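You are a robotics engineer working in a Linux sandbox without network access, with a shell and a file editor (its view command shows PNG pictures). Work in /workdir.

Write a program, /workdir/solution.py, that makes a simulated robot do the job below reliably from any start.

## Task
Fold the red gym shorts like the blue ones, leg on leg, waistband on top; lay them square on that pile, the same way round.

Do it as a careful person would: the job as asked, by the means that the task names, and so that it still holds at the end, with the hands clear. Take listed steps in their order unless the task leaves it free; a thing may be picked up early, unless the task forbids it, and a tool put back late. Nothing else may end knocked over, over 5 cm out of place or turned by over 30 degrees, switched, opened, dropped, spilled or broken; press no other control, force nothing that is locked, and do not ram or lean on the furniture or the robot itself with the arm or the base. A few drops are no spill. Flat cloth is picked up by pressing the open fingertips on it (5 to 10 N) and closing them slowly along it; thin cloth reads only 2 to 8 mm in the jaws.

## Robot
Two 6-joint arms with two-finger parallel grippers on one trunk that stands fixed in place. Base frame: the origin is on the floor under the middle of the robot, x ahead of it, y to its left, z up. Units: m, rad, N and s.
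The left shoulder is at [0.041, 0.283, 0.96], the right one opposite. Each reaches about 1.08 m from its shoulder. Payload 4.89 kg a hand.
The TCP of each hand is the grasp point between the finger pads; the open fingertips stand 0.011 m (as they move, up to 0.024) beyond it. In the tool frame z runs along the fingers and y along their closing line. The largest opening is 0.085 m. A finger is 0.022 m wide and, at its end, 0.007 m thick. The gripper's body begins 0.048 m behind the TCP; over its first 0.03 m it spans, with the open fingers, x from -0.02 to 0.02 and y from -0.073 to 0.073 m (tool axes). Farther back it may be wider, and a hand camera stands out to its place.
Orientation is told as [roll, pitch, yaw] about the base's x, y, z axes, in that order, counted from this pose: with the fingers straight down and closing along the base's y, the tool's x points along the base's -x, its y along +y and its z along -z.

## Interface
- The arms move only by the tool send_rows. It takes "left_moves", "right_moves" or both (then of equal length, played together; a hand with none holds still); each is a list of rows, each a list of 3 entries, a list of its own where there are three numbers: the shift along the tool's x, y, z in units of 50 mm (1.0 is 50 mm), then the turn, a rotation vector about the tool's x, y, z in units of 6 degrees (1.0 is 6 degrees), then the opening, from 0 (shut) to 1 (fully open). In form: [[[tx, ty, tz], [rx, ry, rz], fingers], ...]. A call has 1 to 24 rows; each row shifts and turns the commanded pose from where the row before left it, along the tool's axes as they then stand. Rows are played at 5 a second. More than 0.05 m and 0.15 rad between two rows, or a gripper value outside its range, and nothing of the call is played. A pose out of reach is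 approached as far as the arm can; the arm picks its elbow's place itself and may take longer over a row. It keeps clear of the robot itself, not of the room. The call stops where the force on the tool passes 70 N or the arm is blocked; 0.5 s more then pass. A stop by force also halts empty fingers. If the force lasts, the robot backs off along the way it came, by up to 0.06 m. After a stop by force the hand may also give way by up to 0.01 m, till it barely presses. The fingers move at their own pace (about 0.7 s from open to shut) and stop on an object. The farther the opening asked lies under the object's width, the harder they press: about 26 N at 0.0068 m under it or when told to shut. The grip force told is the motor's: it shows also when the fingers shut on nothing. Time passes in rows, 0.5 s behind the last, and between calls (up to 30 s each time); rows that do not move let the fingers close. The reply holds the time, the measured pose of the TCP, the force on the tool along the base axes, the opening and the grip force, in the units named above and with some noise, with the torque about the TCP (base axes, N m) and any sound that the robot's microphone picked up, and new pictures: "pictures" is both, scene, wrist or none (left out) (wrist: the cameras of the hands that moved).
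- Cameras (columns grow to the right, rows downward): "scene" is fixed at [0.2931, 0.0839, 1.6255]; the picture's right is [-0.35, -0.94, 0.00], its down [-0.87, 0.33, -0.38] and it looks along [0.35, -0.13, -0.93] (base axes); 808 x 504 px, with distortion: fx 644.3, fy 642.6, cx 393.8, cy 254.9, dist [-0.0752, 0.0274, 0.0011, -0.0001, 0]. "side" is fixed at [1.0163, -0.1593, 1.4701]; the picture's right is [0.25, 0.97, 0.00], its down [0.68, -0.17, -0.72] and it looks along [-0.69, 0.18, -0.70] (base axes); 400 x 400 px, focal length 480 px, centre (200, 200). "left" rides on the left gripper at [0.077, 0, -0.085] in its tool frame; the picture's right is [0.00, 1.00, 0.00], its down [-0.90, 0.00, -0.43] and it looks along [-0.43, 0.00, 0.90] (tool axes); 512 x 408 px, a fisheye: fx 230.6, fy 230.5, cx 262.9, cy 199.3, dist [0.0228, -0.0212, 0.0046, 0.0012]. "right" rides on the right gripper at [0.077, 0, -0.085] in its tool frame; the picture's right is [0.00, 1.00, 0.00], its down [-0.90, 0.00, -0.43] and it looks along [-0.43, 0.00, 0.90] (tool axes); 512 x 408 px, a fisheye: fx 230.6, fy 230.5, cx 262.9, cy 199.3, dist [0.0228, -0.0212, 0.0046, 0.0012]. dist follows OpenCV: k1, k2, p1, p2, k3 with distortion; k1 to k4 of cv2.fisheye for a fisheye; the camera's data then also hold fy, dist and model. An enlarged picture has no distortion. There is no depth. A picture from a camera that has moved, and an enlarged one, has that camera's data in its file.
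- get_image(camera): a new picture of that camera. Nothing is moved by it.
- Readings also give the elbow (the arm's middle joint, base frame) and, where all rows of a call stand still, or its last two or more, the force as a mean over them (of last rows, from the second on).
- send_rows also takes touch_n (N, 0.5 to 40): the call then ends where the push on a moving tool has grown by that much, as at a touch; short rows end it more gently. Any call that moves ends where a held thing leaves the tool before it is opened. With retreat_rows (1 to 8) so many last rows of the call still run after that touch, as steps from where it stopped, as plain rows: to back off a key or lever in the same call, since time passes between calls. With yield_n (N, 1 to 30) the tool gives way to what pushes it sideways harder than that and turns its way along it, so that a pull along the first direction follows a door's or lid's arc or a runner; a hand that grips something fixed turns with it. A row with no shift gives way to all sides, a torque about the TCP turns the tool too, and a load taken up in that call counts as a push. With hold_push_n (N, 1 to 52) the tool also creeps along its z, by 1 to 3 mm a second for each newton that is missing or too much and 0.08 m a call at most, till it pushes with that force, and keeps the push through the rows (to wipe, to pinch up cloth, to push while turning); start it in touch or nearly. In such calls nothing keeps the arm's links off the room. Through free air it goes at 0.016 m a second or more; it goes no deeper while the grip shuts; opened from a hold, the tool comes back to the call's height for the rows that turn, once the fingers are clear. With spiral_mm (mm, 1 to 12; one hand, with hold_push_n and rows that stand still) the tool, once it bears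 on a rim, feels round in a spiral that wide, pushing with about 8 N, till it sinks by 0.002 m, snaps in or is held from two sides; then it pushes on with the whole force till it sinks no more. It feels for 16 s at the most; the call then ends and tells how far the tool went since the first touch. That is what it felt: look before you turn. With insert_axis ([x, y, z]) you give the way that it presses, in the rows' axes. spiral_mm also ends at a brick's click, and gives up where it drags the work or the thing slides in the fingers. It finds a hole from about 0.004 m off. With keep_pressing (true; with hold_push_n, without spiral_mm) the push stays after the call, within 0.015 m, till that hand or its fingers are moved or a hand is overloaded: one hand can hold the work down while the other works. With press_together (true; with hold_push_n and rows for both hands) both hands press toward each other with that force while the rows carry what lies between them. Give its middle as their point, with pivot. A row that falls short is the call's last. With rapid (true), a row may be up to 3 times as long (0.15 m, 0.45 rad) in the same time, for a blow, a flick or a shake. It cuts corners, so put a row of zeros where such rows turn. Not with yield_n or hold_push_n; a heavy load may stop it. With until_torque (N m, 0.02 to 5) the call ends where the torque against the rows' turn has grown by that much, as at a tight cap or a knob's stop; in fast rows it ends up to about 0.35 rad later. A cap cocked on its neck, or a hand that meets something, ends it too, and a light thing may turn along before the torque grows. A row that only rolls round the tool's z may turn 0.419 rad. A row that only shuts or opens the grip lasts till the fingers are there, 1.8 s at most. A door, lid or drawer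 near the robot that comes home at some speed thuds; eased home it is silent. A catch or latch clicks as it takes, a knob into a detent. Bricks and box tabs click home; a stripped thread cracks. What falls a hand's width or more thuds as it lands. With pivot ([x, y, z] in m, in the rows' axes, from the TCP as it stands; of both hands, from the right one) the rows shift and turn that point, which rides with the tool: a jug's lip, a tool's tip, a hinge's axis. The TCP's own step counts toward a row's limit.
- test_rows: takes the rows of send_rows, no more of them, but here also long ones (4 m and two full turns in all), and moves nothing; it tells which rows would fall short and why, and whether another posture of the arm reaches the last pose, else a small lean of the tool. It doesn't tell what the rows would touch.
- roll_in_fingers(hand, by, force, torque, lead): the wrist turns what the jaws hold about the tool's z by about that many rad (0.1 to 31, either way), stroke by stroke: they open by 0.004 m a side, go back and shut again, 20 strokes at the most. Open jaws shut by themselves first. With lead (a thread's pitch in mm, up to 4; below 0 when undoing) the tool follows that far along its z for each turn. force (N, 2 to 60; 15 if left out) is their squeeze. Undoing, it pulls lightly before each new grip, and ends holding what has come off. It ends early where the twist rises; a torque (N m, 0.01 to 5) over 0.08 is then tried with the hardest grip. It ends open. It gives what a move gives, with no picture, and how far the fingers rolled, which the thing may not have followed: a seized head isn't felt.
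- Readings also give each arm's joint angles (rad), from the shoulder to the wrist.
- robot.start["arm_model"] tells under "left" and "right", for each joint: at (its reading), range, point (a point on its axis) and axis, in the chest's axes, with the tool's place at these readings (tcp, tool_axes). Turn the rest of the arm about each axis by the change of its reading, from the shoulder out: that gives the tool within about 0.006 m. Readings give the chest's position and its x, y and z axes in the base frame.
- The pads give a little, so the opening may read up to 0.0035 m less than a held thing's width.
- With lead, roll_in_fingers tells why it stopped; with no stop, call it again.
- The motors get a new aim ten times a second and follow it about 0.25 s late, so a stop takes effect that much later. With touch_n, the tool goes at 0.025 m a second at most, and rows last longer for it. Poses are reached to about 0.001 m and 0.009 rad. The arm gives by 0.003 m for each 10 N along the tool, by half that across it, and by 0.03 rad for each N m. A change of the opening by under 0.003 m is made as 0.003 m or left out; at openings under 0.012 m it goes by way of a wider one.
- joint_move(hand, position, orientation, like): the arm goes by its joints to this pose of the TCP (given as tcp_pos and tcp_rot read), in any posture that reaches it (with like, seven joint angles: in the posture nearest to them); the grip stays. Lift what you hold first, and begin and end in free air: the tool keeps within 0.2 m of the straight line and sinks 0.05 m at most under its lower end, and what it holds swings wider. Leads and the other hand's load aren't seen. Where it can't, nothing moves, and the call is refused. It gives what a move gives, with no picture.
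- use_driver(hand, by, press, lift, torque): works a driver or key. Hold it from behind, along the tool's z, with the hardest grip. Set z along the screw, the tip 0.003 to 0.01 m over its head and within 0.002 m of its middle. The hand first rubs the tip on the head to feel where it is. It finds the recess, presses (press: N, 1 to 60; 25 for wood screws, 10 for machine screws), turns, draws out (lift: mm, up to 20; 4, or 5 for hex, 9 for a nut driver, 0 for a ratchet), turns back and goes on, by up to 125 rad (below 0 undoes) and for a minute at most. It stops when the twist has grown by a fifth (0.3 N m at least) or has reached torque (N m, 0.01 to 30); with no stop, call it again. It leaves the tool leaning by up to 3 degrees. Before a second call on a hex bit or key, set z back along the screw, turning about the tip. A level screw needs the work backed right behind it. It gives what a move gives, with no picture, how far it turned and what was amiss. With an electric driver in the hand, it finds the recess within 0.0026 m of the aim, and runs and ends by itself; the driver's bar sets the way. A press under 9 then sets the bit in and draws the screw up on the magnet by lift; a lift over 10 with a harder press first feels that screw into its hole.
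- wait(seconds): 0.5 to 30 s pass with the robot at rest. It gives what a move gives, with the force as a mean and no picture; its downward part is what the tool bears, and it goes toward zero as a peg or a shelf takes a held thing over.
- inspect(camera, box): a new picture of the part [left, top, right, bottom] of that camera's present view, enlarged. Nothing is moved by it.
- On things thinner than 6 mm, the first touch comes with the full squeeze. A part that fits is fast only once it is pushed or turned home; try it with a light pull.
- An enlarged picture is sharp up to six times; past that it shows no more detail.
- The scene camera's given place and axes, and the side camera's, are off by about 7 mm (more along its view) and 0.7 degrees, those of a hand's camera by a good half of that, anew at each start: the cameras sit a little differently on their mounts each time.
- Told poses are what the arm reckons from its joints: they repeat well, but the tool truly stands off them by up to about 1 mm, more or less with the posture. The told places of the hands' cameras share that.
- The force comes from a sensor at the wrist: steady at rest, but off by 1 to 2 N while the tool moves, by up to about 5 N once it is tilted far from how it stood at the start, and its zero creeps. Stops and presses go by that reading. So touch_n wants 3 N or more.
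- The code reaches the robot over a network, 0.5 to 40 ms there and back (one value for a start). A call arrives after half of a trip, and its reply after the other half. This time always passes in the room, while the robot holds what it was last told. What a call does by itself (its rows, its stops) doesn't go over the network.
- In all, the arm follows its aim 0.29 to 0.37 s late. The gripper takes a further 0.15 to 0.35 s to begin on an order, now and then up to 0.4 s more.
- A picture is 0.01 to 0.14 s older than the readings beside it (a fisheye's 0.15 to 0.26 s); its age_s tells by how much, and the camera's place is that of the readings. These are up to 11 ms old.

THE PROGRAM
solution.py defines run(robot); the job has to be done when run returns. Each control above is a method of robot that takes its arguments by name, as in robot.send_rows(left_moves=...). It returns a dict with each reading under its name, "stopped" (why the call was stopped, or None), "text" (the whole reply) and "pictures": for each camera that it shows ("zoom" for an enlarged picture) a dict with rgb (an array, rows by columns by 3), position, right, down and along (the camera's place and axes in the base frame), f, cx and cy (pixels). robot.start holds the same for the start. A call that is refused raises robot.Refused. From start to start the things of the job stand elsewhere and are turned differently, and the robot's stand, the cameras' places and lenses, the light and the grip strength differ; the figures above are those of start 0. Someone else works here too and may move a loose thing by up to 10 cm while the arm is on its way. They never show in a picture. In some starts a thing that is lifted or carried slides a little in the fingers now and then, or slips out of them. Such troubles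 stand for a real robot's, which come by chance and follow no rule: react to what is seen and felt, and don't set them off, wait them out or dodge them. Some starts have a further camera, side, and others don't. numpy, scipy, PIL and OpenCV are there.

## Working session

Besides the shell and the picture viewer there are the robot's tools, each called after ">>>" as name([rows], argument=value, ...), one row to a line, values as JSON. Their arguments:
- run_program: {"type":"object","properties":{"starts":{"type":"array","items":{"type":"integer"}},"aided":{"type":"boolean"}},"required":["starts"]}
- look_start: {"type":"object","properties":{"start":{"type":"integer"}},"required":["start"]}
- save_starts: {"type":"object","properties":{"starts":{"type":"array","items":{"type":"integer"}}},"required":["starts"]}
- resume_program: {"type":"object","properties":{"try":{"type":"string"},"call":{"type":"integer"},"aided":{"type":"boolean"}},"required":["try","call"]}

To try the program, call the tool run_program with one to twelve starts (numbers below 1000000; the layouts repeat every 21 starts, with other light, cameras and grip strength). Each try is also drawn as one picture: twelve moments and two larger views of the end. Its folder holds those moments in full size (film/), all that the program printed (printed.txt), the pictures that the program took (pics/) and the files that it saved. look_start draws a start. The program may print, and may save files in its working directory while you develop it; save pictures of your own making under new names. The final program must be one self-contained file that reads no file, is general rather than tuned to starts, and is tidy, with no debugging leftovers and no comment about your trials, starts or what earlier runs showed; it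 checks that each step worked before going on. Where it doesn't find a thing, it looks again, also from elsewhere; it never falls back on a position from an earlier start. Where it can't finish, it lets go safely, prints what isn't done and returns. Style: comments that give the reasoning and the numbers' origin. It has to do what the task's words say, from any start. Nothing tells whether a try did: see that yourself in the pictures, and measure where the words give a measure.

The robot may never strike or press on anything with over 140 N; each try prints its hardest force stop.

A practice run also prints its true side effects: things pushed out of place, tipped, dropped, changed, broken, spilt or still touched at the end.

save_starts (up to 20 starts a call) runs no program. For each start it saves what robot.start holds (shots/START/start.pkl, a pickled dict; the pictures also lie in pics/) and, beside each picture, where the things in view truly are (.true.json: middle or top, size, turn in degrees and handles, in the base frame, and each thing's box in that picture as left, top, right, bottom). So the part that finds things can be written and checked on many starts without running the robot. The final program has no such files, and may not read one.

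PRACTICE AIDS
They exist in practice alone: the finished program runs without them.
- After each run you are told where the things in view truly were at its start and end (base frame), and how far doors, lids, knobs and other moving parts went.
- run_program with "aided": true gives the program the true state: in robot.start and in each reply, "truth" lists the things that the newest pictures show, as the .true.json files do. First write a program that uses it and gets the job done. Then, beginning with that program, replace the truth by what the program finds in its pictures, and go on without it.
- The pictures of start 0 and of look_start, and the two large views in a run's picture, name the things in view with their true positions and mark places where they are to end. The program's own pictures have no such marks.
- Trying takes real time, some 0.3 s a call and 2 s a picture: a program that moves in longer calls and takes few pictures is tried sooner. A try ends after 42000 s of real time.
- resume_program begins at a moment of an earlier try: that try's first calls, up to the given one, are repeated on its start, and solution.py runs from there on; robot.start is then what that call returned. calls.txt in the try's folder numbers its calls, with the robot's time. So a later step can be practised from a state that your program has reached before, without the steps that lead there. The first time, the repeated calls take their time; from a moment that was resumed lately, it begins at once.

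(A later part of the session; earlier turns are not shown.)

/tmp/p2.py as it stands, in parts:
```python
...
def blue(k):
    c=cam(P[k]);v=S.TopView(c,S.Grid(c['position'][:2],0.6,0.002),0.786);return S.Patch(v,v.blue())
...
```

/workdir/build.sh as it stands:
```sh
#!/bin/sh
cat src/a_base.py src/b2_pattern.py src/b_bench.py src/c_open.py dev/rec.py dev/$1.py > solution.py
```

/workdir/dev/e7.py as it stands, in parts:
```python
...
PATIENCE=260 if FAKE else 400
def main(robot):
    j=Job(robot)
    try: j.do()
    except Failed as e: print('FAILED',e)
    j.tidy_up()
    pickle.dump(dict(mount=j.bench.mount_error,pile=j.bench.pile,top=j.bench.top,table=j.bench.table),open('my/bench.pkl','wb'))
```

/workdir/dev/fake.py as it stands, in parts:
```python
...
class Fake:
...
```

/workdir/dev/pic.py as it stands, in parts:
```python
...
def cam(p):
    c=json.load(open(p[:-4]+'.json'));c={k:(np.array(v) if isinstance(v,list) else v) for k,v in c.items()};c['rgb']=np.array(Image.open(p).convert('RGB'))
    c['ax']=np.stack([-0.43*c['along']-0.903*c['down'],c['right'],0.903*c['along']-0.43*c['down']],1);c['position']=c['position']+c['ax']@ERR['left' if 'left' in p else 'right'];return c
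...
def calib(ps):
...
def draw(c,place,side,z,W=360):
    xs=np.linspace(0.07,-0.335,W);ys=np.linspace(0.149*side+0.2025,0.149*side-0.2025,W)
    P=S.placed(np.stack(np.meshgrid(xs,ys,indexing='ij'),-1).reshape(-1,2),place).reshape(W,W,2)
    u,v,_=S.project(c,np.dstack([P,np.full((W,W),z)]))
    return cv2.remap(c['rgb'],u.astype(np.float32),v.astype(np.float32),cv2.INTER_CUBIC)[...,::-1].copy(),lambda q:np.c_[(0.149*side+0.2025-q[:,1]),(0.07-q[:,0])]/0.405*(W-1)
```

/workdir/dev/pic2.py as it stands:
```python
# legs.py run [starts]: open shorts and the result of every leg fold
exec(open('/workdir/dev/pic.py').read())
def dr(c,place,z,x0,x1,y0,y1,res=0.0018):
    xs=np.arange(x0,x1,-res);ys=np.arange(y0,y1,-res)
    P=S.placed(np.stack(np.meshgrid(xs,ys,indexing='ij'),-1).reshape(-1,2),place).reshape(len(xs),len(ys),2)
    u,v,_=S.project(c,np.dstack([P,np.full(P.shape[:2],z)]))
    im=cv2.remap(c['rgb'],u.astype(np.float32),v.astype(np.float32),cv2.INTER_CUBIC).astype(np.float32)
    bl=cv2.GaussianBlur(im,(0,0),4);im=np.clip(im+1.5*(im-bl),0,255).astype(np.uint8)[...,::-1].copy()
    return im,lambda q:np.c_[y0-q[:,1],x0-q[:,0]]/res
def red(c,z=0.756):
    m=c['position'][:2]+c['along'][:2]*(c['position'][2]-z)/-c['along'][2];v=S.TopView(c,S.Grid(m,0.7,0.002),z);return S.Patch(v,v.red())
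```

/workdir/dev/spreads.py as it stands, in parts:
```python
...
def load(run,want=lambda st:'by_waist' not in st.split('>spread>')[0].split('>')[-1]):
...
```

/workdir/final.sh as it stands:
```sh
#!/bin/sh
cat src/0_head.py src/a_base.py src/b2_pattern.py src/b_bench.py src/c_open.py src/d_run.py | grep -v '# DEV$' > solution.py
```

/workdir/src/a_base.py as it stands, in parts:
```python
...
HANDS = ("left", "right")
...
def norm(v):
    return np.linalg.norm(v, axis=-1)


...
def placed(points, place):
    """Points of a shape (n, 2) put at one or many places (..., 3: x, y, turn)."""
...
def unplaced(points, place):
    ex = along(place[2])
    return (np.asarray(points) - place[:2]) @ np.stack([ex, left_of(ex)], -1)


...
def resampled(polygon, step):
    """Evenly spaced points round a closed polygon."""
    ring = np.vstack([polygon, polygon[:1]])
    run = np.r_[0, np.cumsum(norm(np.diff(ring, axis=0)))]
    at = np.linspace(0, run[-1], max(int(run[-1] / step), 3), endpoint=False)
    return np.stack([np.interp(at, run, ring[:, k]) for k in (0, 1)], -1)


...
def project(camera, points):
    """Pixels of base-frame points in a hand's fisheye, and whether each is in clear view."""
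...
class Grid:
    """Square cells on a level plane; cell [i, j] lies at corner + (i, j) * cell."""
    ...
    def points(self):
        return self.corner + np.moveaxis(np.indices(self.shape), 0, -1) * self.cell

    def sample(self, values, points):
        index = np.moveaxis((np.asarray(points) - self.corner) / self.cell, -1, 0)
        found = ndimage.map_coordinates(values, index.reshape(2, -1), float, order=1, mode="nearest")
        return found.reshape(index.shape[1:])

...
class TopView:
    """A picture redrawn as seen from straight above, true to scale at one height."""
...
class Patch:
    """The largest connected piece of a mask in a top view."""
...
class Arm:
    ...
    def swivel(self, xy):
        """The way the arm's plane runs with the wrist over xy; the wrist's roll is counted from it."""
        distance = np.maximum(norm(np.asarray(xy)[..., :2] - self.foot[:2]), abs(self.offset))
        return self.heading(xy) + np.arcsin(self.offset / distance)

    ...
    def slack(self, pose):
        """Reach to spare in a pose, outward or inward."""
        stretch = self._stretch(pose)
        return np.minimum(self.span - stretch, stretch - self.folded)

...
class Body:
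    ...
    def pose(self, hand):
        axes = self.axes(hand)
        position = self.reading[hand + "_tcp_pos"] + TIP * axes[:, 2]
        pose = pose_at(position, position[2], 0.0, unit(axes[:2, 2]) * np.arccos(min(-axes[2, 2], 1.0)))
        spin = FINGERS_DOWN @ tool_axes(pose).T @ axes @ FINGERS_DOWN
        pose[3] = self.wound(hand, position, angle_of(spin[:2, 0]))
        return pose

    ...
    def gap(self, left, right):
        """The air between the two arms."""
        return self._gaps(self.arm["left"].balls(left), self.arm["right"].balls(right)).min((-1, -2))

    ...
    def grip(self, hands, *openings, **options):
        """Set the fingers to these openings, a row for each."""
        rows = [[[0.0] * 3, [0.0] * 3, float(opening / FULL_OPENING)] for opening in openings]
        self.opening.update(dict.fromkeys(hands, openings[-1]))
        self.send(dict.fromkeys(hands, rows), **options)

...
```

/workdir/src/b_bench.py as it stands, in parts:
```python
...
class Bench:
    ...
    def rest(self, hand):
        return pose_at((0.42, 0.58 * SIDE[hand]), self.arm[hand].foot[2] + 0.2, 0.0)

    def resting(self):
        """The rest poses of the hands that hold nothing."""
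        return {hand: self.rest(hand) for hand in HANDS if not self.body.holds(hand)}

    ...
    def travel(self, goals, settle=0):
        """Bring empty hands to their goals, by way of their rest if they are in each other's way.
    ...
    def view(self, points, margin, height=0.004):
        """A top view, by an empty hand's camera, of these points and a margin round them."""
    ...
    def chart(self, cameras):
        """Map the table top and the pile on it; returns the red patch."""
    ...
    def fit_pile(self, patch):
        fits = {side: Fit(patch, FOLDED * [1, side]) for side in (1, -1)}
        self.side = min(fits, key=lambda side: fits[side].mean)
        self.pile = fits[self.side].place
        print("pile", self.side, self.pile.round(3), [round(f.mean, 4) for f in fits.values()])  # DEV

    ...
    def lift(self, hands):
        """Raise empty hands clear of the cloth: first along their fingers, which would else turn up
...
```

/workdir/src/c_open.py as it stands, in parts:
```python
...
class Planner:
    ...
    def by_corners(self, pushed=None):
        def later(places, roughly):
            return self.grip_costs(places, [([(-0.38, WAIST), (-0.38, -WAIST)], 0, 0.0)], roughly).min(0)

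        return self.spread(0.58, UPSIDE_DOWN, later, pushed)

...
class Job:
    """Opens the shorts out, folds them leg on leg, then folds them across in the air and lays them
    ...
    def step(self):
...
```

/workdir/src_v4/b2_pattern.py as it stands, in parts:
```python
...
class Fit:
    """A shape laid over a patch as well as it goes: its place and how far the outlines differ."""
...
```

View /tmp/a.png

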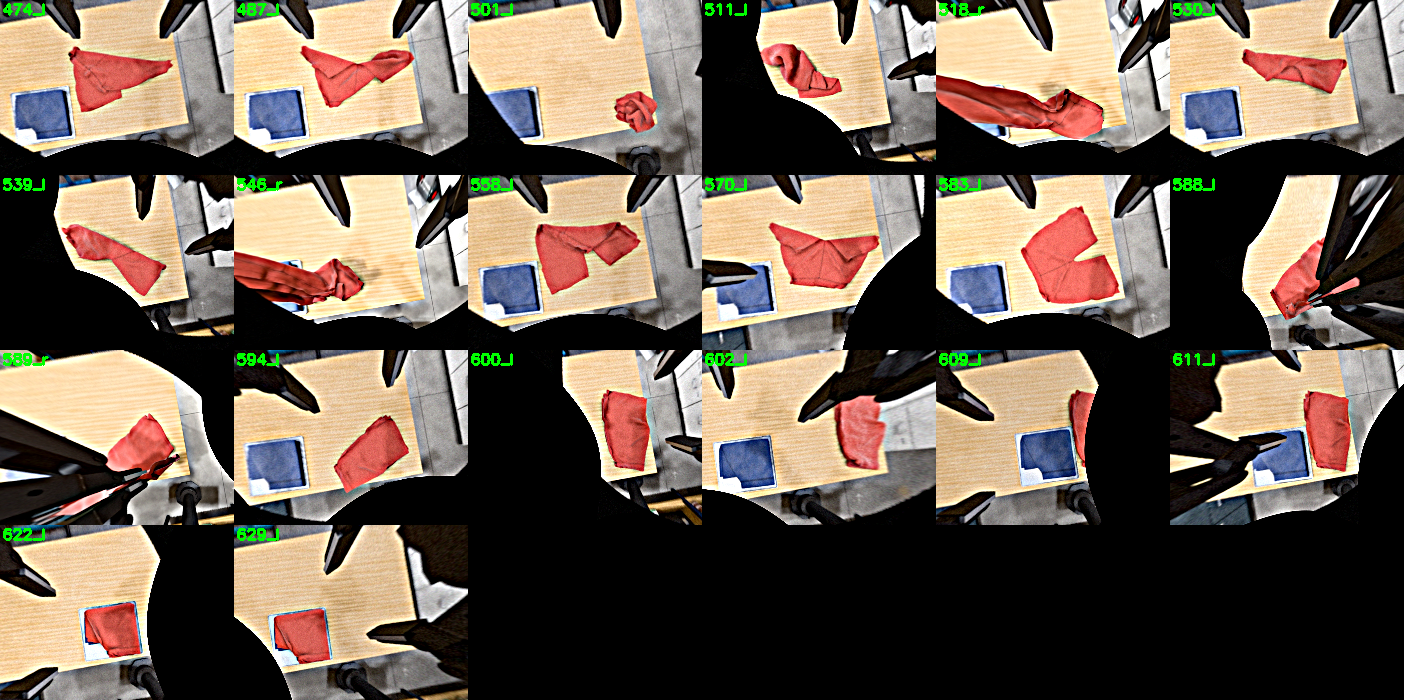

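```bash
cd /workdir; sed -n 432,447p runs/022_start1010/calls.txt | tr '\n' ';'; echo; sed -n 420,432p runs/022_start1010/calls.txt | tr '\n' ';'; echo; grep -B6 "did not get to" runs/019_start35/log.txt | cut -c1-330
cat > /tmp/p3.py <<'EOF'
exec(open('/workdir/dev/pic2.py').read())
import pickle
sys.path.insert(0,'/workdir/dev');import fake
d='runs/022_start1010'
ps=[p for p in sorted(glob.glob(d+'/pics/*.png')) if 'left' in p or 'right' in p];calib(ps)
P={int(p.split('/')[-1].split('_')[0]):p for p in ps}
G=vars(S);out=[]
class Stop(Exception):pass
for k,state in ((256,'open'),(487,'spread')):
    f=fake.Fake(2,G);j=S.Job(f);b=j.bench;b.top=0.75;b.chart([cam(P[2]),cam(P[3])]);home=b.pile.copy()
    c=cam(P[313]);v=S.TopView(c,S.Grid(c['position'][:2],0.8,0.002),0.786);b.fit_pile(S.Patch(v,v.blue()));b.pushed=S.unplaced(b.pile[:2],home)[1]
    b.travel(b.resting())
    j.cloth=red(cam(P[k]),0.754);j.state=state;j.place=j.planner.by_corners()[0];j.count['waist']=2
    rec=[];op=j.body.play
    def play(paths,**o):
        rec.append(({h:p.round(4).tolist() for h,p in paths.items()},o));return op(paths,**o)
    j.body.play=play
    def look(*a,**k): raise Stop
    j.look=look
    try: j.step()
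    except Stop: pass
    out.append(rec)
    for paths,o in rec[2:5]:
        print(o,'gap',j.body.gap(**{h:np.array(p) for h,p in paths.items()}).round(3))
        if 'rapid' in o:
            for h,p in paths.items(): p=np.array(p);print(h,np.c_[p,b.arm[h].slack(p),p[:,3]-b.arm[h].swivel(p)].round(2))
pickle.dump(out,open('/tmp/rec.pkl','wb'))
EOF
python3 /tmp/p3.py
```

```text
432 1129.3 s get_image;433 1133.2 s send_rows;434 1135.0 s send_rows;435 1144.0 s send_rows;436 1147.1 s send_rows;437 1148.1 s send_rows;438 1149.5 s send_rows;439 1150.8 s send_rows;440 1152.8 s send_rows;441 1157.0 s send_rows;442 1161.2 s send_rows;443 1162.6 s send_rows;444 1163.8 s send_rows;445 1167.1 s send_rows;446 1167.1 s get_image;447 1169.0 s send_rows;
420 1093.8 s get_image;421 1097.6 s send_rows;422 1099.4 s send_rows;423 1109.2 s send_rows;424 1114.7 s send_rows;425 1115.5 s send_rows;426 1118.4 s send_rows;427 1120.8 s send_rows;428 1122.8 s send_rows;429 1124.2 s send_rows;430 1125.8 s send_rows;431 1129.3 s send_rows;432 1129.3 s get_image;
#114 get_image do>step>go_on_from_open>fold_legs>lower_seam>picture {'camera': 'right'}
#115 get_image do>step>go_on_from_open>fold_legs>lower_seam>picture {'camera': 'left'}
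fold ('right', 'left') 0.0 0.7 [[0.006, -0.004], [0.015, 0.0]]
#116 t=304.3 w=3485 do>step>go_on_from_open>fold_legs>carry n=11  l[0.388, -0.074, 0.812] F[-3.1, -1.9, -1.9] M[-0.05, -0.61, 0.02] w0.0035 r[0.471, -0.392, 0.823] F[0.8, 0.2, 1.4] M[0.2, 0.32, 0.12] w0.0026 
    EXTRA ["right hand out of reach, approached as far as the arm can: row 9 (row 9: the arm would meet the robot's body; short by 0.023 m and 0.017 rad)"]
    TRUE [[0.356, -0.02, 0.766], [0.403, -0.056, 0.793], [0.496, -0.462, 0.8], [0.485, -0.462, 0.764]] [0.633, -0.478, 0.77] 0.46 0.818
Going back a step: the hands did not get to their goal.
WARN slack -0.011 gap 0.044 low 0.029 
{} gap [0.047 0.048 0.052 0.045 0.047 0.044 0.044 0.044 0.043 0.044 0.046 0.045
 0.047 0.045 0.045 0.045 0.057 0.064 0.068 0.068 0.068]
{'touch_n': 5} gap [0.068 0.06  0.053 0.05 ]
{'rapid': True} gap [0.049 0.085 0.135 0.129 0.124 0.085 0.045 0.044 0.045]
left [[ 0.93  0.51  1.28  0.39  0.55  0.06  0.    0.14]
 [ 0.95  0.45  1.28  0.39  0.6   0.02  0.    0.21]
 [ 1.    0.33  1.28  0.39  0.76 -0.08  0.    0.35]
 [ 1.03  0.26  1.23  0.39  0.78 -0.13  0.    0.42]
 [ 1.    0.32  1.13  0.39  0.5  -0.06  0.    0.36]
 [ 0.97  0.39  1.03  0.39  0.25 -0.02  0.01  0.28]
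 [ 0.94  0.47  0.92  0.39  0.08 -0.02  0.02  0.19]
 [ 0.93  0.51  0.86  0.39  0.09 -0.02  0.05  0.14]
 [ 0.92  0.52  0.84  0.39  0.09 -0.02  0.06  0.12]]
right [[ 0.58  0.37  1.28  0.79  0.42  0.64 -0.   -0.05]
 [ 0.61  0.31  1.28  0.79  0.4   0.53  0.    0.02]
 [ 0.66  0.19  1.28  0.79  0.35  0.35  0.    0.16]
 [ 0.69  0.12  1.23  0.79  0.23  0.2   0.    0.25]
 [ 0.66  0.18  1.13  0.79  0.12  0.15  0.    0.17]
 [ 0.63  0.25  1.03  0.79  0.05  0.12  0.    0.08]
 [ 0.6   0.32  0.92  0.79  0.01  0.18  0.01 -0.  ]
 [ 0.59  0.37  0.86  0.79  0.02  0.21  0.01 -0.05]
 [ 0.58  0.38  0.84  0.79  0.03  0.23  0.01 -0.06]]
{} gap [0.322 0.323 0.324 0.327 0.329 0.333 0.337 0.34  0.342 0.345 0.348 0.352
 0.357 0.36  0.364 0.37  0.372 0.373 0.373 0.361 0.341 0.32  0.308 0.303
 0.303 0.303]
{'touch_n': 5} gap [0.303 0.316 0.34  0.355 0.359]
{'rapid': True} gap [0.359 0.33  0.278 0.211 0.242 0.296 0.348 0.34  0.336]
left [[ 0.87  0.75  1.25  0.67  0.45  0.18  0.    0.13]
 [ 0.82  0.75  1.25  0.67  0.32  0.14  0.    0.1 ]
 [ 0.7   0.76  1.25  0.67  0.06  0.03  0.   -0.01]
 [ 0.6   0.77  1.22  0.67  0.    0.    0.06 -0.12]
 [ 0.66  0.77  1.12  0.67  0.    0.    0.09 -0.05]
 [ 0.74  0.76  1.02  0.67  0.    0.    0.09  0.04]
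 [ 0.82  0.75  0.92  0.67  0.    0.    0.06  0.1 ]
 [ 0.87  0.74  0.86  0.67  0.    0.    0.03  0.14]
 [ 0.88  0.74  0.84  0.67  0.    0.    0.02  0.15]]
right [[ 0.78  0.09  1.25 -0.5   0.42  0.3   0.   -0.96]
 [ 0.74  0.1   1.25 -0.5   0.34  0.26  0.   -1.  ]
 [ 0.61  0.12  1.25 -0.5   0.14  0.14  0.   -1.1 ]
 [ 0.52  0.13  1.22 -0.5   0.    0.    0.01 -1.19]
 [ 0.58  0.12  1.12 -0.5   0.    0.    0.04 -1.13]
 [ 0.66  0.11  1.02 -0.5   0.    0.    0.05 -1.06]
 [ 0.74  0.1   0.92 -0.5   0.    0.    0.03 -1.  ]
 [ 0.78  0.1   0.86 -0.5   0.    0.    0.01 -0.97]
 [ 0.8   0.1   0.84 -0.5   0.    0.    0.   -0.96]]
```

```bash
cd /workdir; python3 - <<'EOF'
import pickle
out=pickle.load(open('/tmp/rec.pkl','rb'))
open('dev/x5.py','w').write('REC='+repr([r[2:5] for r in out])+'''
def main(robot):
    j=Job(robot);b=j.bench;b.top=0.75;body=j.body
    for rec in REC:
        b.travel({h:b.rest(h) for h in HANDS})
        b.travel({h:np.array(p[3]) for h,p in rec[0][0].items()})
        body.grip(HANDS,0.0)
        for i,(paths,o) in enumerate(rec):
            paths={h:np.vstack([body.pose(h),np.array(p)[4 if i==0 else 1:]]) for h,p in paths.items()}
            try: body.play(paths,**o)
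            except Setback as e: print(e)
            for h in HANDS: print(h,body.pose(h).round(3),paths[h][-1],body.reading.get(h+'_joint angles'))
        b.lift(HANDS)
''')
EOF
./build.sh x5
```

```text
(no output)
```

>>> run_program(starts=[1010])

```text
start 1010: the program ran to its end; ended at 37 s after 14 calls; force stops 0; side effects: none; picture: runs/023_start1010/film.png
truly, at the start (base frame, m): red gym shorts middle [0.778, 0.224, 0.782], its own corners (two of the hem, then the upper outer ends) [[0.822, 0.23, 0.751], [0.774, 0.344, 0.752], [0.673, 0.313, 0.756], [0.69, 0.183, 0.752]], the middle of its top edge [0.728, 0.286, 0.751], 19% lying open; folded blue shorts middle [0.635, 0.76, 0.778], turned 96.0 degrees; folded blue shorts middle [0.646, 0.762, 0.762], turned 95.0 degrees; linen tray middle [0.632, 0.756, 0.756], turned 95.0 degrees
truly, at the end (base frame, m): red gym shorts middle [0.778, 0.224, 0.782], its own corners (two of the hem, then the upper outer ends) [[0.822, 0.23, 0.751], [0.774, 0.344, 0.752], [0.673, 0.313, 0.756], [0.69, 0.183, 0.752]], the middle of its top edge [0.728, 0.286, 0.751], 19% lying open; folded blue shorts middle [0.635, 0.76, 0.778], turned 96.0 degrees; folded blue shorts middle [0.646, 0.762, 0.762], turned 95.0 degrees; linen tray middle [0.632, 0.756, 0.756], turned 95.0 degrees
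```

```bash
cd /workdir; ./final.sh; cut -c1-400 runs/023_start1010/log.txt
```

```text
#1 t=2.4 w=1 travel>play n=9 {'rapid': True} l[0.419, 0.58, 1.184] F[0.5, 0.5, 0.1] M[-0.07, 0.08, 0.0] w0.0852 r[0.42, -0.579, 1.184] F[0.5, -0.5, -0.2] M[0.06, 0.08, -0.01] w0.0852 
#2 t=6.2 w=4 travel>play n=15 {'rapid': True} l[0.864, 0.607, 0.888] F[0.0, 0.0, -0.1] M[-0.02, 0.0, 0.03] w0.0852 r[0.558, 0.486, 0.885] F[1.2, 1.4, 1.1] M[-0.24, 0.22, -0.02] w0.0852 
#3 t=8.6 w=6 grip n=1  l[0.864, 0.607, 0.889] F[0.3, 0.1, -0.2] M[-0.02, 0.03, 0.02] w0.0 r[0.559, 0.486, 0.885] F[2.2, 1.3, 0.4] M[-0.17, 0.31, 0.08] w0.0 
#4 t=12.6 w=10 play n=17  l[0.893, 0.5, 1.304] F[0.7, -0.9, -1.2] M[0.12, -0.01, 0.08] w0.0 r[0.6, 0.361, 1.297] F[2.5, 2.7, 1.3] M[-0.35, 0.38, 0.04] w0.0 
left [0.904 0.501 1.282 0.393 0.469 0.039] [0.9023 0.4994 1.282  0.3927 0.4709 0.0444] [-0.283, 0.752, 0.0, 0.271, 1.487, 1.482, 0.131]
right [0.609 0.376 1.282 0.792 0.451 0.731] [0.6088 0.3779 1.282  0.7924 0.4489 0.724 ] [0.778, 0.869, 0.0, 0.319, 2.033, 1.389, 0.068]
#5 t=14.4 w=12 play n=3 {'touch_n': 5} l[0.916, 0.511, 1.302] F[0.0, -0.7, -2.3] M[0.09, -0.2, 0.07] w0.0 r[0.573, 0.353, 1.299] F[2.7, 2.2, 1.0] M[-0.28, 0.4, 0.07] w0.0 
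left [0.929 0.512 1.282 0.399 0.543 0.057] [0.9293 0.5106 1.282  0.3937 0.5458 0.0568] [-0.29, 0.77, 0.0, 0.286, 1.593, 1.475, 0.136]
right [0.582 0.366 1.282 0.788 0.421 0.633] [0.5819 0.3667 1.282  0.7926 0.4221 0.6363] [0.808, 0.86, 0.0, 0.264, 1.876, 1.449, 0.066]
#6 t=16.6 w=14 play n=8 {'rapid': True} l[0.919, 0.525, 0.863] F[0.8, -0.4, 0.4] M[0.05, 0.1, 0.01] w0.0 r[0.578, 0.375, 0.864] F[0.3, 0.4, -0.1] M[-0.06, 0.06, 0.02] w0.0 
left [ 0.921  0.525  0.839  0.394  0.088 -0.022] [ 0.92    0.523   0.84    0.3937  0.0853 -0.0214] [-0.29, 0.988, 0.0, 0.836, 1.902, 1.524, 0.105]
right [0.578 0.38  0.84  0.793 0.024 0.22 ] [0.5796 0.382  0.84   0.7931 0.0261 0.2276] [0.817, 1.239, 0.0, 0.372, 1.789, 1.44, 0.037]
#7 t=18.0 w=16 lift>play n=3  l[0.914, 0.526, 0.918] F[0.5, 0.3, -1.0] M[-0.03, 0.05, -0.01] w0.0 r[0.578, 0.362, 0.917] F[0.2, 0.1, 0.2] M[-0.02, 0.04, 0.01] w0.0 
#8 t=21.2 w=19 travel>play n=13 {'rapid': True} l[0.42, 0.579, 1.183] F[0.7, -0.3, 0.2] M[0.04, 0.08, 0.0] w0.0 r[0.425, -0.58, 1.185] F[0.2, -0.5, -0.2] M[0.06, 0.04, -0.01] w0.0 
#9 t=24.4 w=22 travel>play n=12 {'rapid': True} l[0.688, 0.568, 0.886] F[0.5, 0.4, 0.1] M[-0.04, 0.05, 0.0] w0.0 r[0.944, 0.1, 0.887] F[2.5, 0.3, 0.8] M[-0.06, 0.4, -0.01] w0.0 
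#10 t=25.2 w=23 grip n=1  l[0.688, 0.568, 0.886] F[0.7, 0.6, 0.3] M[-0.07, 0.09, 0.01] w0.0 r[0.945, 0.099, 0.888] F[2.4, 0.4, 0.4] M[-0.07, 0.37, -0.02] w0.0 
#11 t=30.2 w=28 play n=22  l[0.855, 0.681, 1.272] F[0.3, 0.1, -0.6] M[0.0, -0.01, 0.02] w0.0 r[0.781, 0.142, 1.268] F[3.0, 1.1, 0.4] M[-0.13, 0.42, 0.05] w0.0 
left [0.864 0.684 1.25  0.672 0.378 0.129] [0.8623 0.6846 1.25   0.6701 0.3799 0.1253] [-0.497, 0.77, 0.0, 0.29, 1.454, 1.506, 0.188]
right [ 0.792  0.151  1.249 -0.493  0.507  0.402] [ 0.7921  0.1519  1.25   -0.4999  0.5082  0.3969] [0.485, 0.848, 0.0, 0.298, 1.785, 1.459, 1.016]
#12 t=33.3 w=31 play n=4 {'touch_n': 5} l[0.86, 0.742, 1.271] F[0.7, -0.4, -1.6] M[0.11, -0.04, 0.06] w0.0 r[0.774, 0.085, 1.272] F[2.0, 1.3, 0.5] M[-0.19, 0.32, -0.01] w0.0 
left [0.87  0.746 1.25  0.671 0.443 0.177] [0.8703 0.7455 1.25   0.6704 0.4454 0.1788] [-0.562, 0.794, 0.0, 0.293, 1.557, 1.489, 0.129]
right [ 0.783  0.092  1.251 -0.503  0.423  0.298] [ 0.7841  0.0911  1.25   -0.5007  0.4199  0.2964] [0.436, 0.805, 0.0, 0.293, 1.609, 1.484, 0.963]
#13 t=35.7 w=33 play n=8 {'rapid': True} l[0.884, 0.737, 0.864] F[0.1, 0.8, 0.6] M[-0.11, 0.0, 0.01] w0.0 r[0.798, 0.094, 0.864] F[-0.4, -0.5, 0.8] M[0.03, -0.03, 0.01] w0.0 
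left [0.884 0.737 0.84  0.669 0.    0.   ] [0.8843 0.7369 0.84   0.6706 0.     0.    ] [-0.52, 1.122, 0.0, 0.545, 1.667, 1.571, 0.148]
right [ 0.798  0.093  0.84  -0.506 -0.008 -0.004] [ 0.7999  0.0957  0.84   -0.5007  0.      0.    ] [0.459, 1.222, 0.0, 0.346, 1.559, 1.569, 0.963]
#14 t=36.9 w=35 lift>play n=3  l[0.885, 0.738, 0.919] F[0.2, 0.6, -0.3] M[-0.07, 0.02, 0.01] w0.0 r[0.798, 0.094, 0.919] F[0.4, 0.1, 0.1] M[-0.04, 0.06, 0.0] w0.0 
```

```bash
cd /workdir; cat > /tmp/p4.py <<'EOF'
exec(open('/workdir/dev/pic2.py').read())
rows=[]
for s,k in ((1009,374),(1010,127),(1016,312)):
    ps=[p for p in sorted(glob.glob(f'runs/022_start{s}/pics/*.png')) if 'left' in p or 'right' in p];calib(ps)
    n=[int(p.split('/')[-1].split('_')[0]) for p in ps];i=n.index(k);blue=None;half=None
    for p in ps[i:i+8]:
        c=cam(p);m=c['position'][:2];g=S.Grid(m,0.6,0.002);v=S.TopView(c,g,0.786);b=S.Patch(v,v.blue())
        if 0.055<b.area<0.085 and b.whole: blue=b;continue
        r=red(c,0.798)
        if blue and r.area>0.04 and S.norm(r.middle-blue.middle)<0.06: break
        if r.area>0.04 and r.whole: half=c
    pl=S.Fit(blue,S.FOLDED*[1,-1]).place;im,px=draw(c,pl,-1,0.798,450);bo=S.unplaced(blue.outline,pl);cv2.polylines(im,[np.int32(px(bo)*16)],True,(255,255,0),1,cv2.LINE_AA,4)
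    ro=S.unplaced(r.outline,pl);print(s,p[-14:],(np.r_[bo.min(0)-ro.min(0),ro.max(0)-bo.max(0)]*1000).round(),S.Fit(r,S.FOLDED*[1,-1],pl).worst)
    f=S.Fit(red(half),S.HALF*[1,-1]);h,px=dr(half,f.place,0.756,0.05,-0.535,0.14,-0.445,0.0013);cv2.polylines(h,[np.int32(px(S.HALF*[1,-1])*16)],True,(255,255,0),1,cv2.LINE_AA,4)
    rows.append(np.vstack([h[:450,:450],im]))
cv2.imwrite('/tmp/a.png',np.hstack(rows))
EOF
python3 /tmp/p4.py
```

```text
1009 s/392_left.png [-1.  2. 19. -2.] 0.013251084336189057
1010 s/165_left.png [ 8. -8. -0.  8.] 0.01673917696130852
1016 s/340_left.png [-2. 20. 18.  2.] 0.02472971761784837
```

View /tmp/a.png

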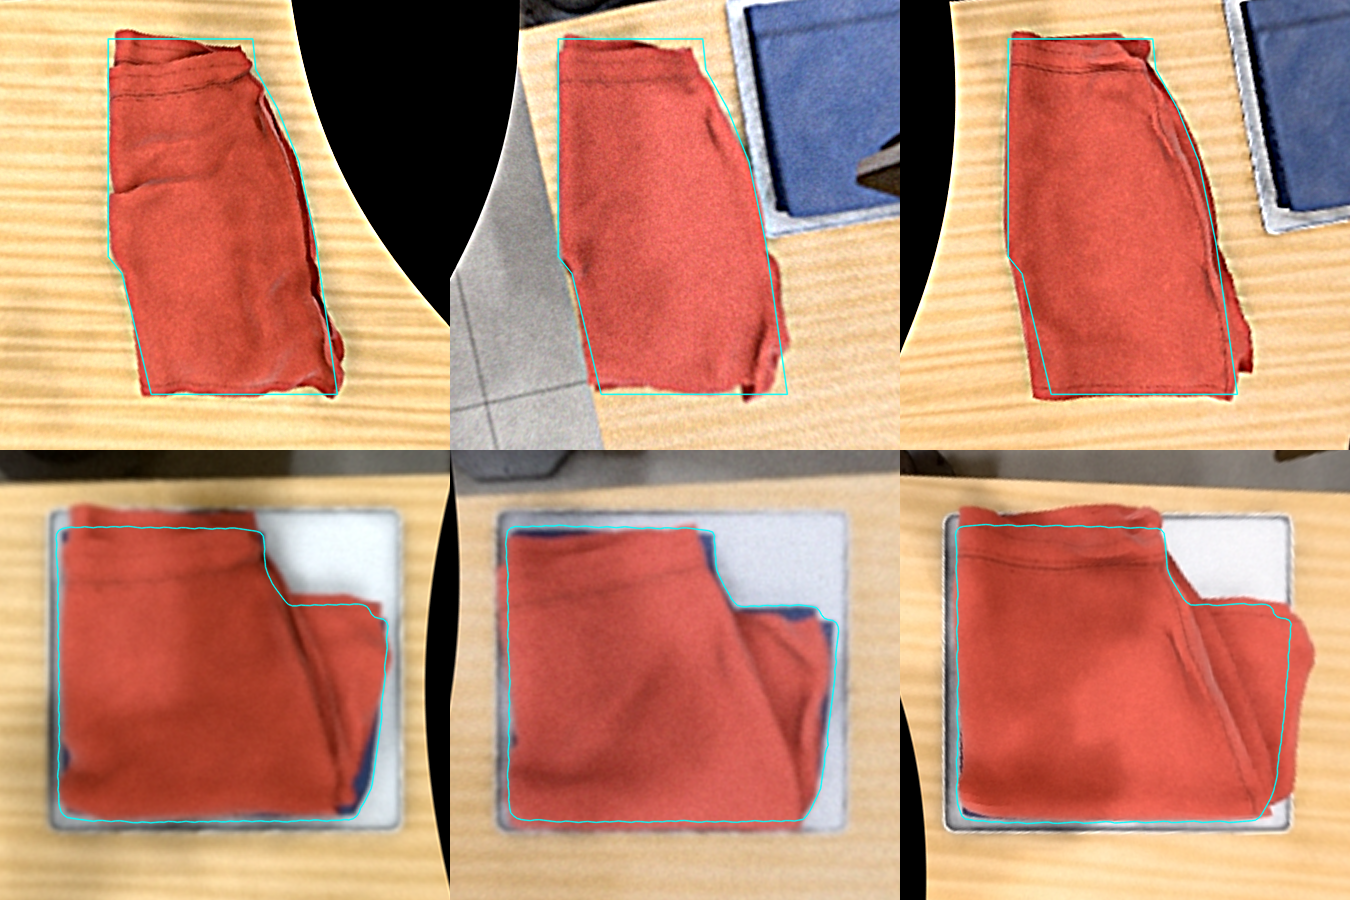

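```bash
cd /workdir; python3 - <<'EOF'
import pickle,glob,json,numpy as np
S=pickle.load(open('runs/009_start10/my/start.pkl','rb'))
for t in S['truth']: print(t)
for d in sorted(glob.glob('runs/021_*'))[:12]:
    for p in sorted(glob.glob(d+'/my/[0-9]*.pkl'))[::-1][:1]:
        o=pickle.load(open(p,'rb'))
        for t in o['truth'] or []:
            if t['name'].startswith('red'): print(d[-3:],{k:v for k,v in t.items() if k not in('name','box','camera')})
print(set(str(t.get('size')) +t['name'] for f in glob.glob('shots/*/pics/*.true.json') for t in (lambda j:j if isinstance(j,list) else j.get('things',[]))(json.load(open(f))) if 'blue' in t['name'] or 'tray' in t['name']))
EOF
```

```text
{'name': 'red gym shorts', 'centre': [0.658, -0.013, 0.782], 'corners': [[0.747, -0.1, 0.787], [0.728, 0.103, 0.752], [0.553, 0.068, 0.758], [0.592, -0.122, 0.755]], 'top_z': 0.863, 'own_corners': [[0.697, -0.032, 0.751], [0.721, 0.09, 0.751], [0.619, 0.119, 0.756], [0.561, 0.002, 0.752]], 'lies_open': 0.19, 'neck': [0.651, 0.067, 0.751]}
t31 {'centre': [0.675, 0.208, 0.757], 'corners': [[0.896, -0.073, 0.751], [0.912, 0.468, 0.759], [0.506, 0.408, 0.753], [0.462, 0.048, 0.758]], 'top_z': 0.791, 'own_corners': [[0.897, -0.068, 0.765], [0.915, 0.458, 0.753], [0.506, 0.408, 0.753], [0.462, 0.058, 0.759]], 'lies_open': 0.81, 'neck': [0.484, 0.22, 0.751]}
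t34 {'centre': [0.73, 0.191, 0.759], 'corners': [[1.044, 0.02, 0.765], [0.861, 0.441, 0.751], [0.526, 0.335, 0.761], [0.48, -0.066, 0.765]], 'top_z': 0.797, 'own_corners': [[0.484, -0.065, 0.778], [1.025, 0.023, 0.758], [0.861, 0.441, 0.751], [0.534, 0.33, 0.753]], 'lies_open': 0.79, 'neck': [0.708, 0.348, 0.754]}
t39 {'centre': [0.721, 0.48, 0.797], 'corners': [[0.835, 0.356, 0.812], [0.834, 0.611, 0.816], [0.643, 0.629, 0.81], [0.567, 0.357, 0.796]], 'top_z': 0.825, 'own_corners': [[0.67, 0.632, 0.789], [0.66, 0.61, 0.807], [0.567, 0.529, 0.798], [0.588, 0.541, 0.817]], 'lies_open': 0.3, 'neck': [0.569, 0.359, 0.806]}
t42 {'centre': [0.959, 0.403, 0.797], 'corners': [[0.958, 0.229, 0.807], [1.14, 0.451, 0.807], [0.998, 0.569, 0.801], [0.756, 0.396, 0.8]], 'top_z': 0.828, 'own_corners': [[1.029, 0.547, 0.792], [1.003, 0.561, 0.793], [0.865, 0.538, 0.795], [0.885, 0.539, 0.808]], 'lies_open': 0.3, 'neck': [0.76, 0.4, 0.809]}
t43 {'centre': [0.669, 0.15, 0.797], 'corners': [[0.794, 0.033, 0.805], [0.753, 0.311, 0.788], [0.566, 0.289, 0.818], [0.542, -0.005, 0.794]], 'top_z': 0.829, 'own_corners': [[0.566, 0.289, 0.818], [0.616, 0.274, 0.788], [0.52, 0.181, 0.811], [0.513, 0.164, 0.798]], 'lies_open': 0.3, 'neck': [0.54, -0.001, 0.803]}
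t44 {'centre': [0.815, 0.207, 0.757], 'corners': [[1.037, 0.128, 0.762], [1.037, 0.367, 0.771], [0.586, 0.248, 0.753], [0.59, 0.067, 0.763]], 'top_z': 0.782, 'own_corners': [[1.044, 0.349, 0.779], [1.014, 0.357, 0.754], [0.586, 0.248, 0.753], [0.609, 0.243, 0.78]], 'lies_open': 0.47, 'neck': [0.59, 0.067, 0.763]}
t49 {'centre': [0.935, -0.36, 0.797], 'corners': [[0.802, -0.248, 0.805], [0.858, -0.524, 0.794], [1.04, -0.511, 0.801], [1.062, -0.208, 0.8]], 'top_z': 0.839, 'own_corners': [[1.04, -0.511, 0.801], [1.02, -0.491, 0.788], [1.08, -0.385, 0.839], [1.064, -0.37, 0.816]], 'lies_open': 0.3, 'neck': [1.064, -0.217, 0.806]}
t51 {'centre': [0.683, 0.764, 0.797], 'corners': [[0.792, 0.636, 0.808], [0.791, 0.9, 0.811], [0.609, 0.918, 0.804], [0.539, 0.628, 0.796]], 'top_z': 0.829, 'own_corners': [[0.632, 0.909, 0.787], [0.609, 0.918, 0.804], [0.523, 0.806, 0.79], [0.544, 0.816, 0.814]], 'lies_open': 0.29, 'neck': [0.54, 0.632, 0.806]}
t54 {'centre': [0.724, -0.241, 0.787], 'corners': [[0.824, -0.124, 0.758], [0.641, -0.098, 0.763], [0.593, -0.287, 0.773], [0.811, -0.345, 0.787]], 'top_z': 0.858, 'own_corners': [[0.791, -0.245, 0.751], [0.782, -0.227, 0.753], [0.698, -0.301, 0.799], [0.603, -0.292, 0.787]], 'lies_open': 0.23, 'neck': [0.667, -0.254, 0.814]}
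t56 {'centre': [0.884, -0.63, 0.8], 'corners': [[0.769, -0.517, 0.818], [0.795, -0.768, 0.82], [0.991, -0.774, 0.783], [1.02, -0.488, 0.81]], 'top_z': 0.833, 'own_corners': [[0.904, -0.692, 0.787], [0.991, -0.774, 0.783], [1.017, -0.666, 0.808], [1.026, -0.661, 0.82]], 'lies_open': 0.29, 'neck': [1.02, -0.488, 0.81]}
t61 {'centre': [0.806, -0.086, 0.759], 'corners': [[1.058, -0.259, 0.774], [0.791, 0.294, 0.752], [0.547, -0.079, 0.768], [0.801, -0.353, 0.761]], 'top_z': 0.797, 'own_corners': [[0.959, -0.335, 0.767], [0.782, 0.296, 0.764], [0.547, -0.079, 0.768], [0.8, -0.348, 0.769]], 'lies_open': 0.68, 'neck': [0.669, -0.224, 0.751]}
t62 {'centre': [0.698, 0.166, 0.799], 'corners': [[0.796, 0.03, 0.82], [0.798, 0.307, 0.799], [0.611, 0.339, 0.791], [0.545, 0.036, 0.803]], 'top_z': 0.834, 'own_corners': [[0.673, 0.318, 0.787], [0.611, 0.339, 0.791], [0.564, 0.213, 0.808], [0.577, 0.217, 0.801]], 'lies_open': 0.3, 'neck': [0.545, 0.036, 0.803]}
{'[0.35, 0.32, 0.012]linen tray', '[0.317, 0.278, 0.016]folded blue shorts'}
```

```bash
cd /workdir; cat > /tmp/w.py <<'EOF'
exec(open('/workdir/dev/pic2.py').read())
import pickle
from scipy import ndimage
ims=[]
for name,cs,op,pl in pickle.load(open('/tmp/legs22.pkl','rb')):
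    r=red(cs[3],0.758);f=S.Fit(r,S.HALF*[1,-1],pl);L=np.log(r.view.rgb[...,0]+10)
    fine=ndimage.gaussian_filter(L,1.0);m=(r.depth>0.006)*1.0
    wide=ndimage.gaussian_filter(L*m,5)/np.maximum(ndimage.gaussian_filter(m,5),1e-3)
    own=S.unplaced(r.grid.points(),f.place);inn=(r.depth>0.02)&(own[...,0]<-0.07)&(own[...,0]>-0.42)
    D=np.abs(fine-wide)*inn
    sc=[round((D>t).sum()*0.04,1) for t in (0.03,0.04,0.06)]
    print(name,sc,round(f.worst*1000),round(float(np.median(D[inn])),4))
    xs=np.arange(0.03,-0.49,-0.002);ys=np.arange(0.03,-0.34,-0.002);P=S.placed(np.stack(np.meshgrid(xs,ys,indexing='ij'),-1).reshape(-1,2),f.place).reshape(len(xs),len(ys),2)
    im=np.dstack([r.grid.sample(r.view.rgb[...,k],P) for k in (2,1,0)]).astype(np.uint8).copy();im[r.grid.sample(D,P)>0.04]=(0,255,0);cv2.putText(im,name+' %.1f'%sc[1],(2,12),0,0.45,(255,0,0),1);ims.append(im)
k=8;ims+=[ims[0]*0]*(-len(ims)%k)
cv2.imwrite('/tmp/a.png',np.vstack([np.hstack(ims[i:i+k]) for i in range(0,len(ims),k)]))
EOF
python3 /tmp/w.py
```

```text
1008:109 [np.float64(88.7), np.float64(58.8), np.float64(15.9)] 44 0.0053
1008:177 [np.float64(2.2), np.float64(1.2), np.float64(0.1)] 13 0.0025
1009:183 [np.float64(57.3), np.float64(36.9), np.float64(17.4)] 32 0.0072
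1009:374 [np.float64(57.1), np.float64(25.5), np.float64(7.0)] 14 0.0095
1009:475 [np.float64(142.5), np.float64(100.0), np.float64(51.6)] 50 0.0116
1009:540 [np.float64(85.7), np.float64(53.7), np.float64(21.7)] 49 0.0089
1009:633 [np.float64(119.1), np.float64(94.2), np.float64(55.0)] 16 0.0088
1010:127 [np.float64(35.6), np.float64(22.6), np.float64(13.0)] 21 0.0063
1010:336 [np.float64(15.5), np.float64(8.8), np.float64(3.0)] 25 0.0054
1010:594 [np.float64(17.9), np.float64(8.0), np.float64(2.4)] 17 0.0058
1011:123 [np.float64(131.6), np.float64(93.8), np.float64(45.2)] 63 0.0096
1011:196 [np.float64(190.3), np.float64(134.2), np.float64(65.2)] 18 0.0137
1012:151 [np.float64(13.0), np.float64(5.2), np.float64(0.4)] 12 0.0069
1013:147 [np.float64(39.4), np.float64(19.9), np.float64(10.6)] 17 0.0074
1014:110 [np.float64(14.9), np.float64(6.4), np.float64(3.9)] 15 0.007
1015:233 [np.float64(14.4), np.float64(5.6), np.float64(1.4)] 14 0.0064
1016:312 [np.float64(35.2), np.float64(17.0), np.float64(7.4)] 25 0.007
1016:417 [np.float64(37.5), np.float64(26.5), np.float64(18.2)] 14 0.0058
1017:114 [np.float64(42.2), np.float64(25.1), np.float64(13.8)] 11 0.0066
1018:112 [np.float64(140.8), np.float64(97.6), np.float64(56.1)] 59 0.0102
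1018:171 [np.float64(44.5), np.float64(24.0), np.float64(9.8)] 20 0.0072
1019:123 [np.float64(58.0), np.float64(35.3), np.float64(15.9)] 12 0.0078
```

View /tmp/a.png

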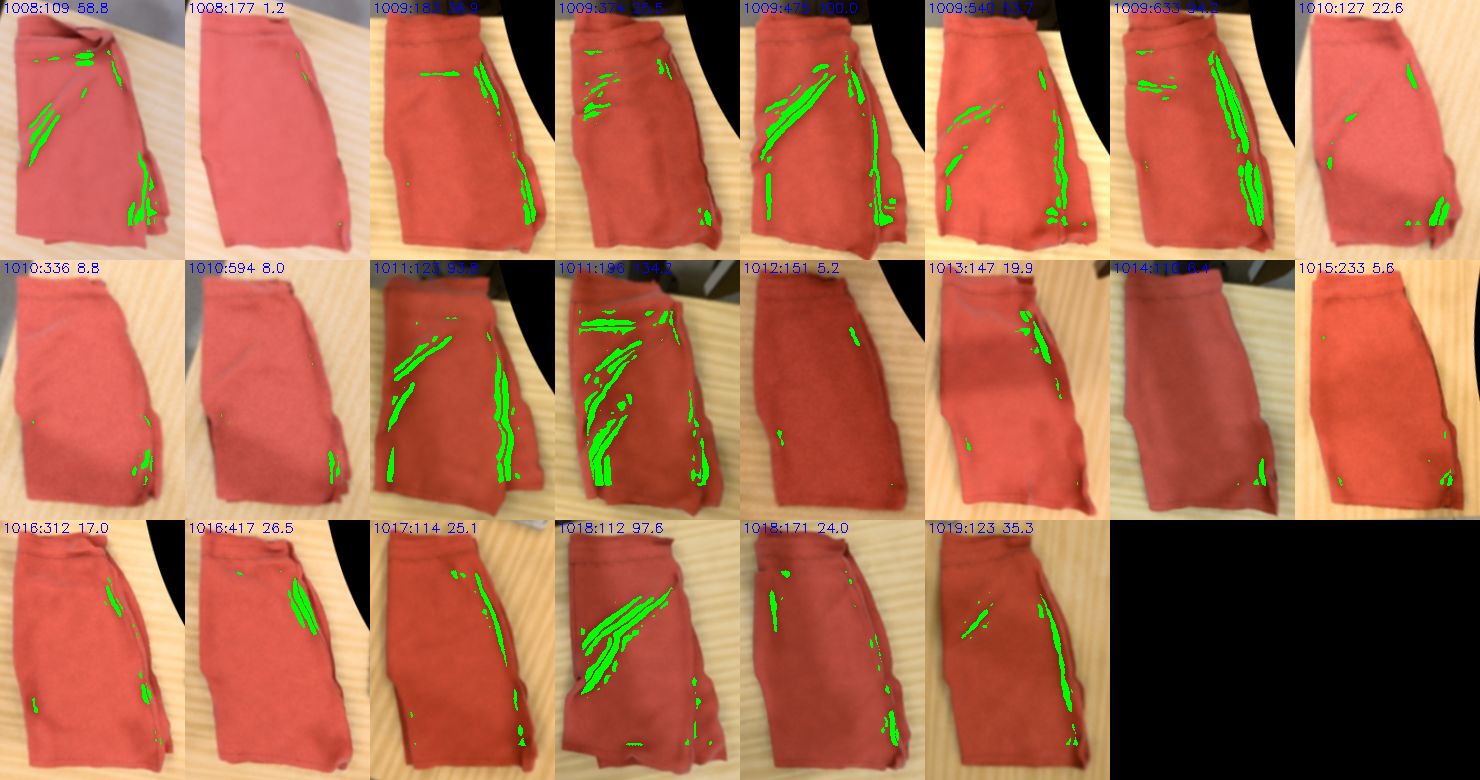

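```bash
cd /workdir; cat > /tmp/z.py <<'EOF'
exec(open('/workdir/dev/pic2.py').read())
import pickle
rows=[]
for name,cs,op,pl in pickle.load(open('/tmp/legs22.pkl','rb')):
    if name in sys.argv:
        ims=[]
        for c in cs[1:3]:
            im=c['rgb'][...,::-1].copy()
            x=np.linspace(-2,2,200);y=0.13+np.maximum(np.abs(x)-0.2,0)*0.55
            u,v,_=S.project(c,c['position']+c['along']+x[:,None]*c['right']+y[:,None]*c['down']);cv2.polylines(im,[np.int32(np.c_[u,v])],False,(0,255,0),1)
            u,v,_=S.project(c,np.c_[S.placed(S.resampled(S.HALF*[1,-1],0.01),pl),[0.754]*len(S.resampled(S.HALF,0.01))]);cv2.polylines(im,[np.int32(np.c_[u,v])],True,(255,255,0),1)
            ims.append(im)
        rows.append(np.vstack(ims))
cv2.imwrite('/tmp/a.png',np.hstack(rows))
EOF
python3 /tmp/z.py 1010:127 1018:171 1011:123
```

```text
(no output)
```

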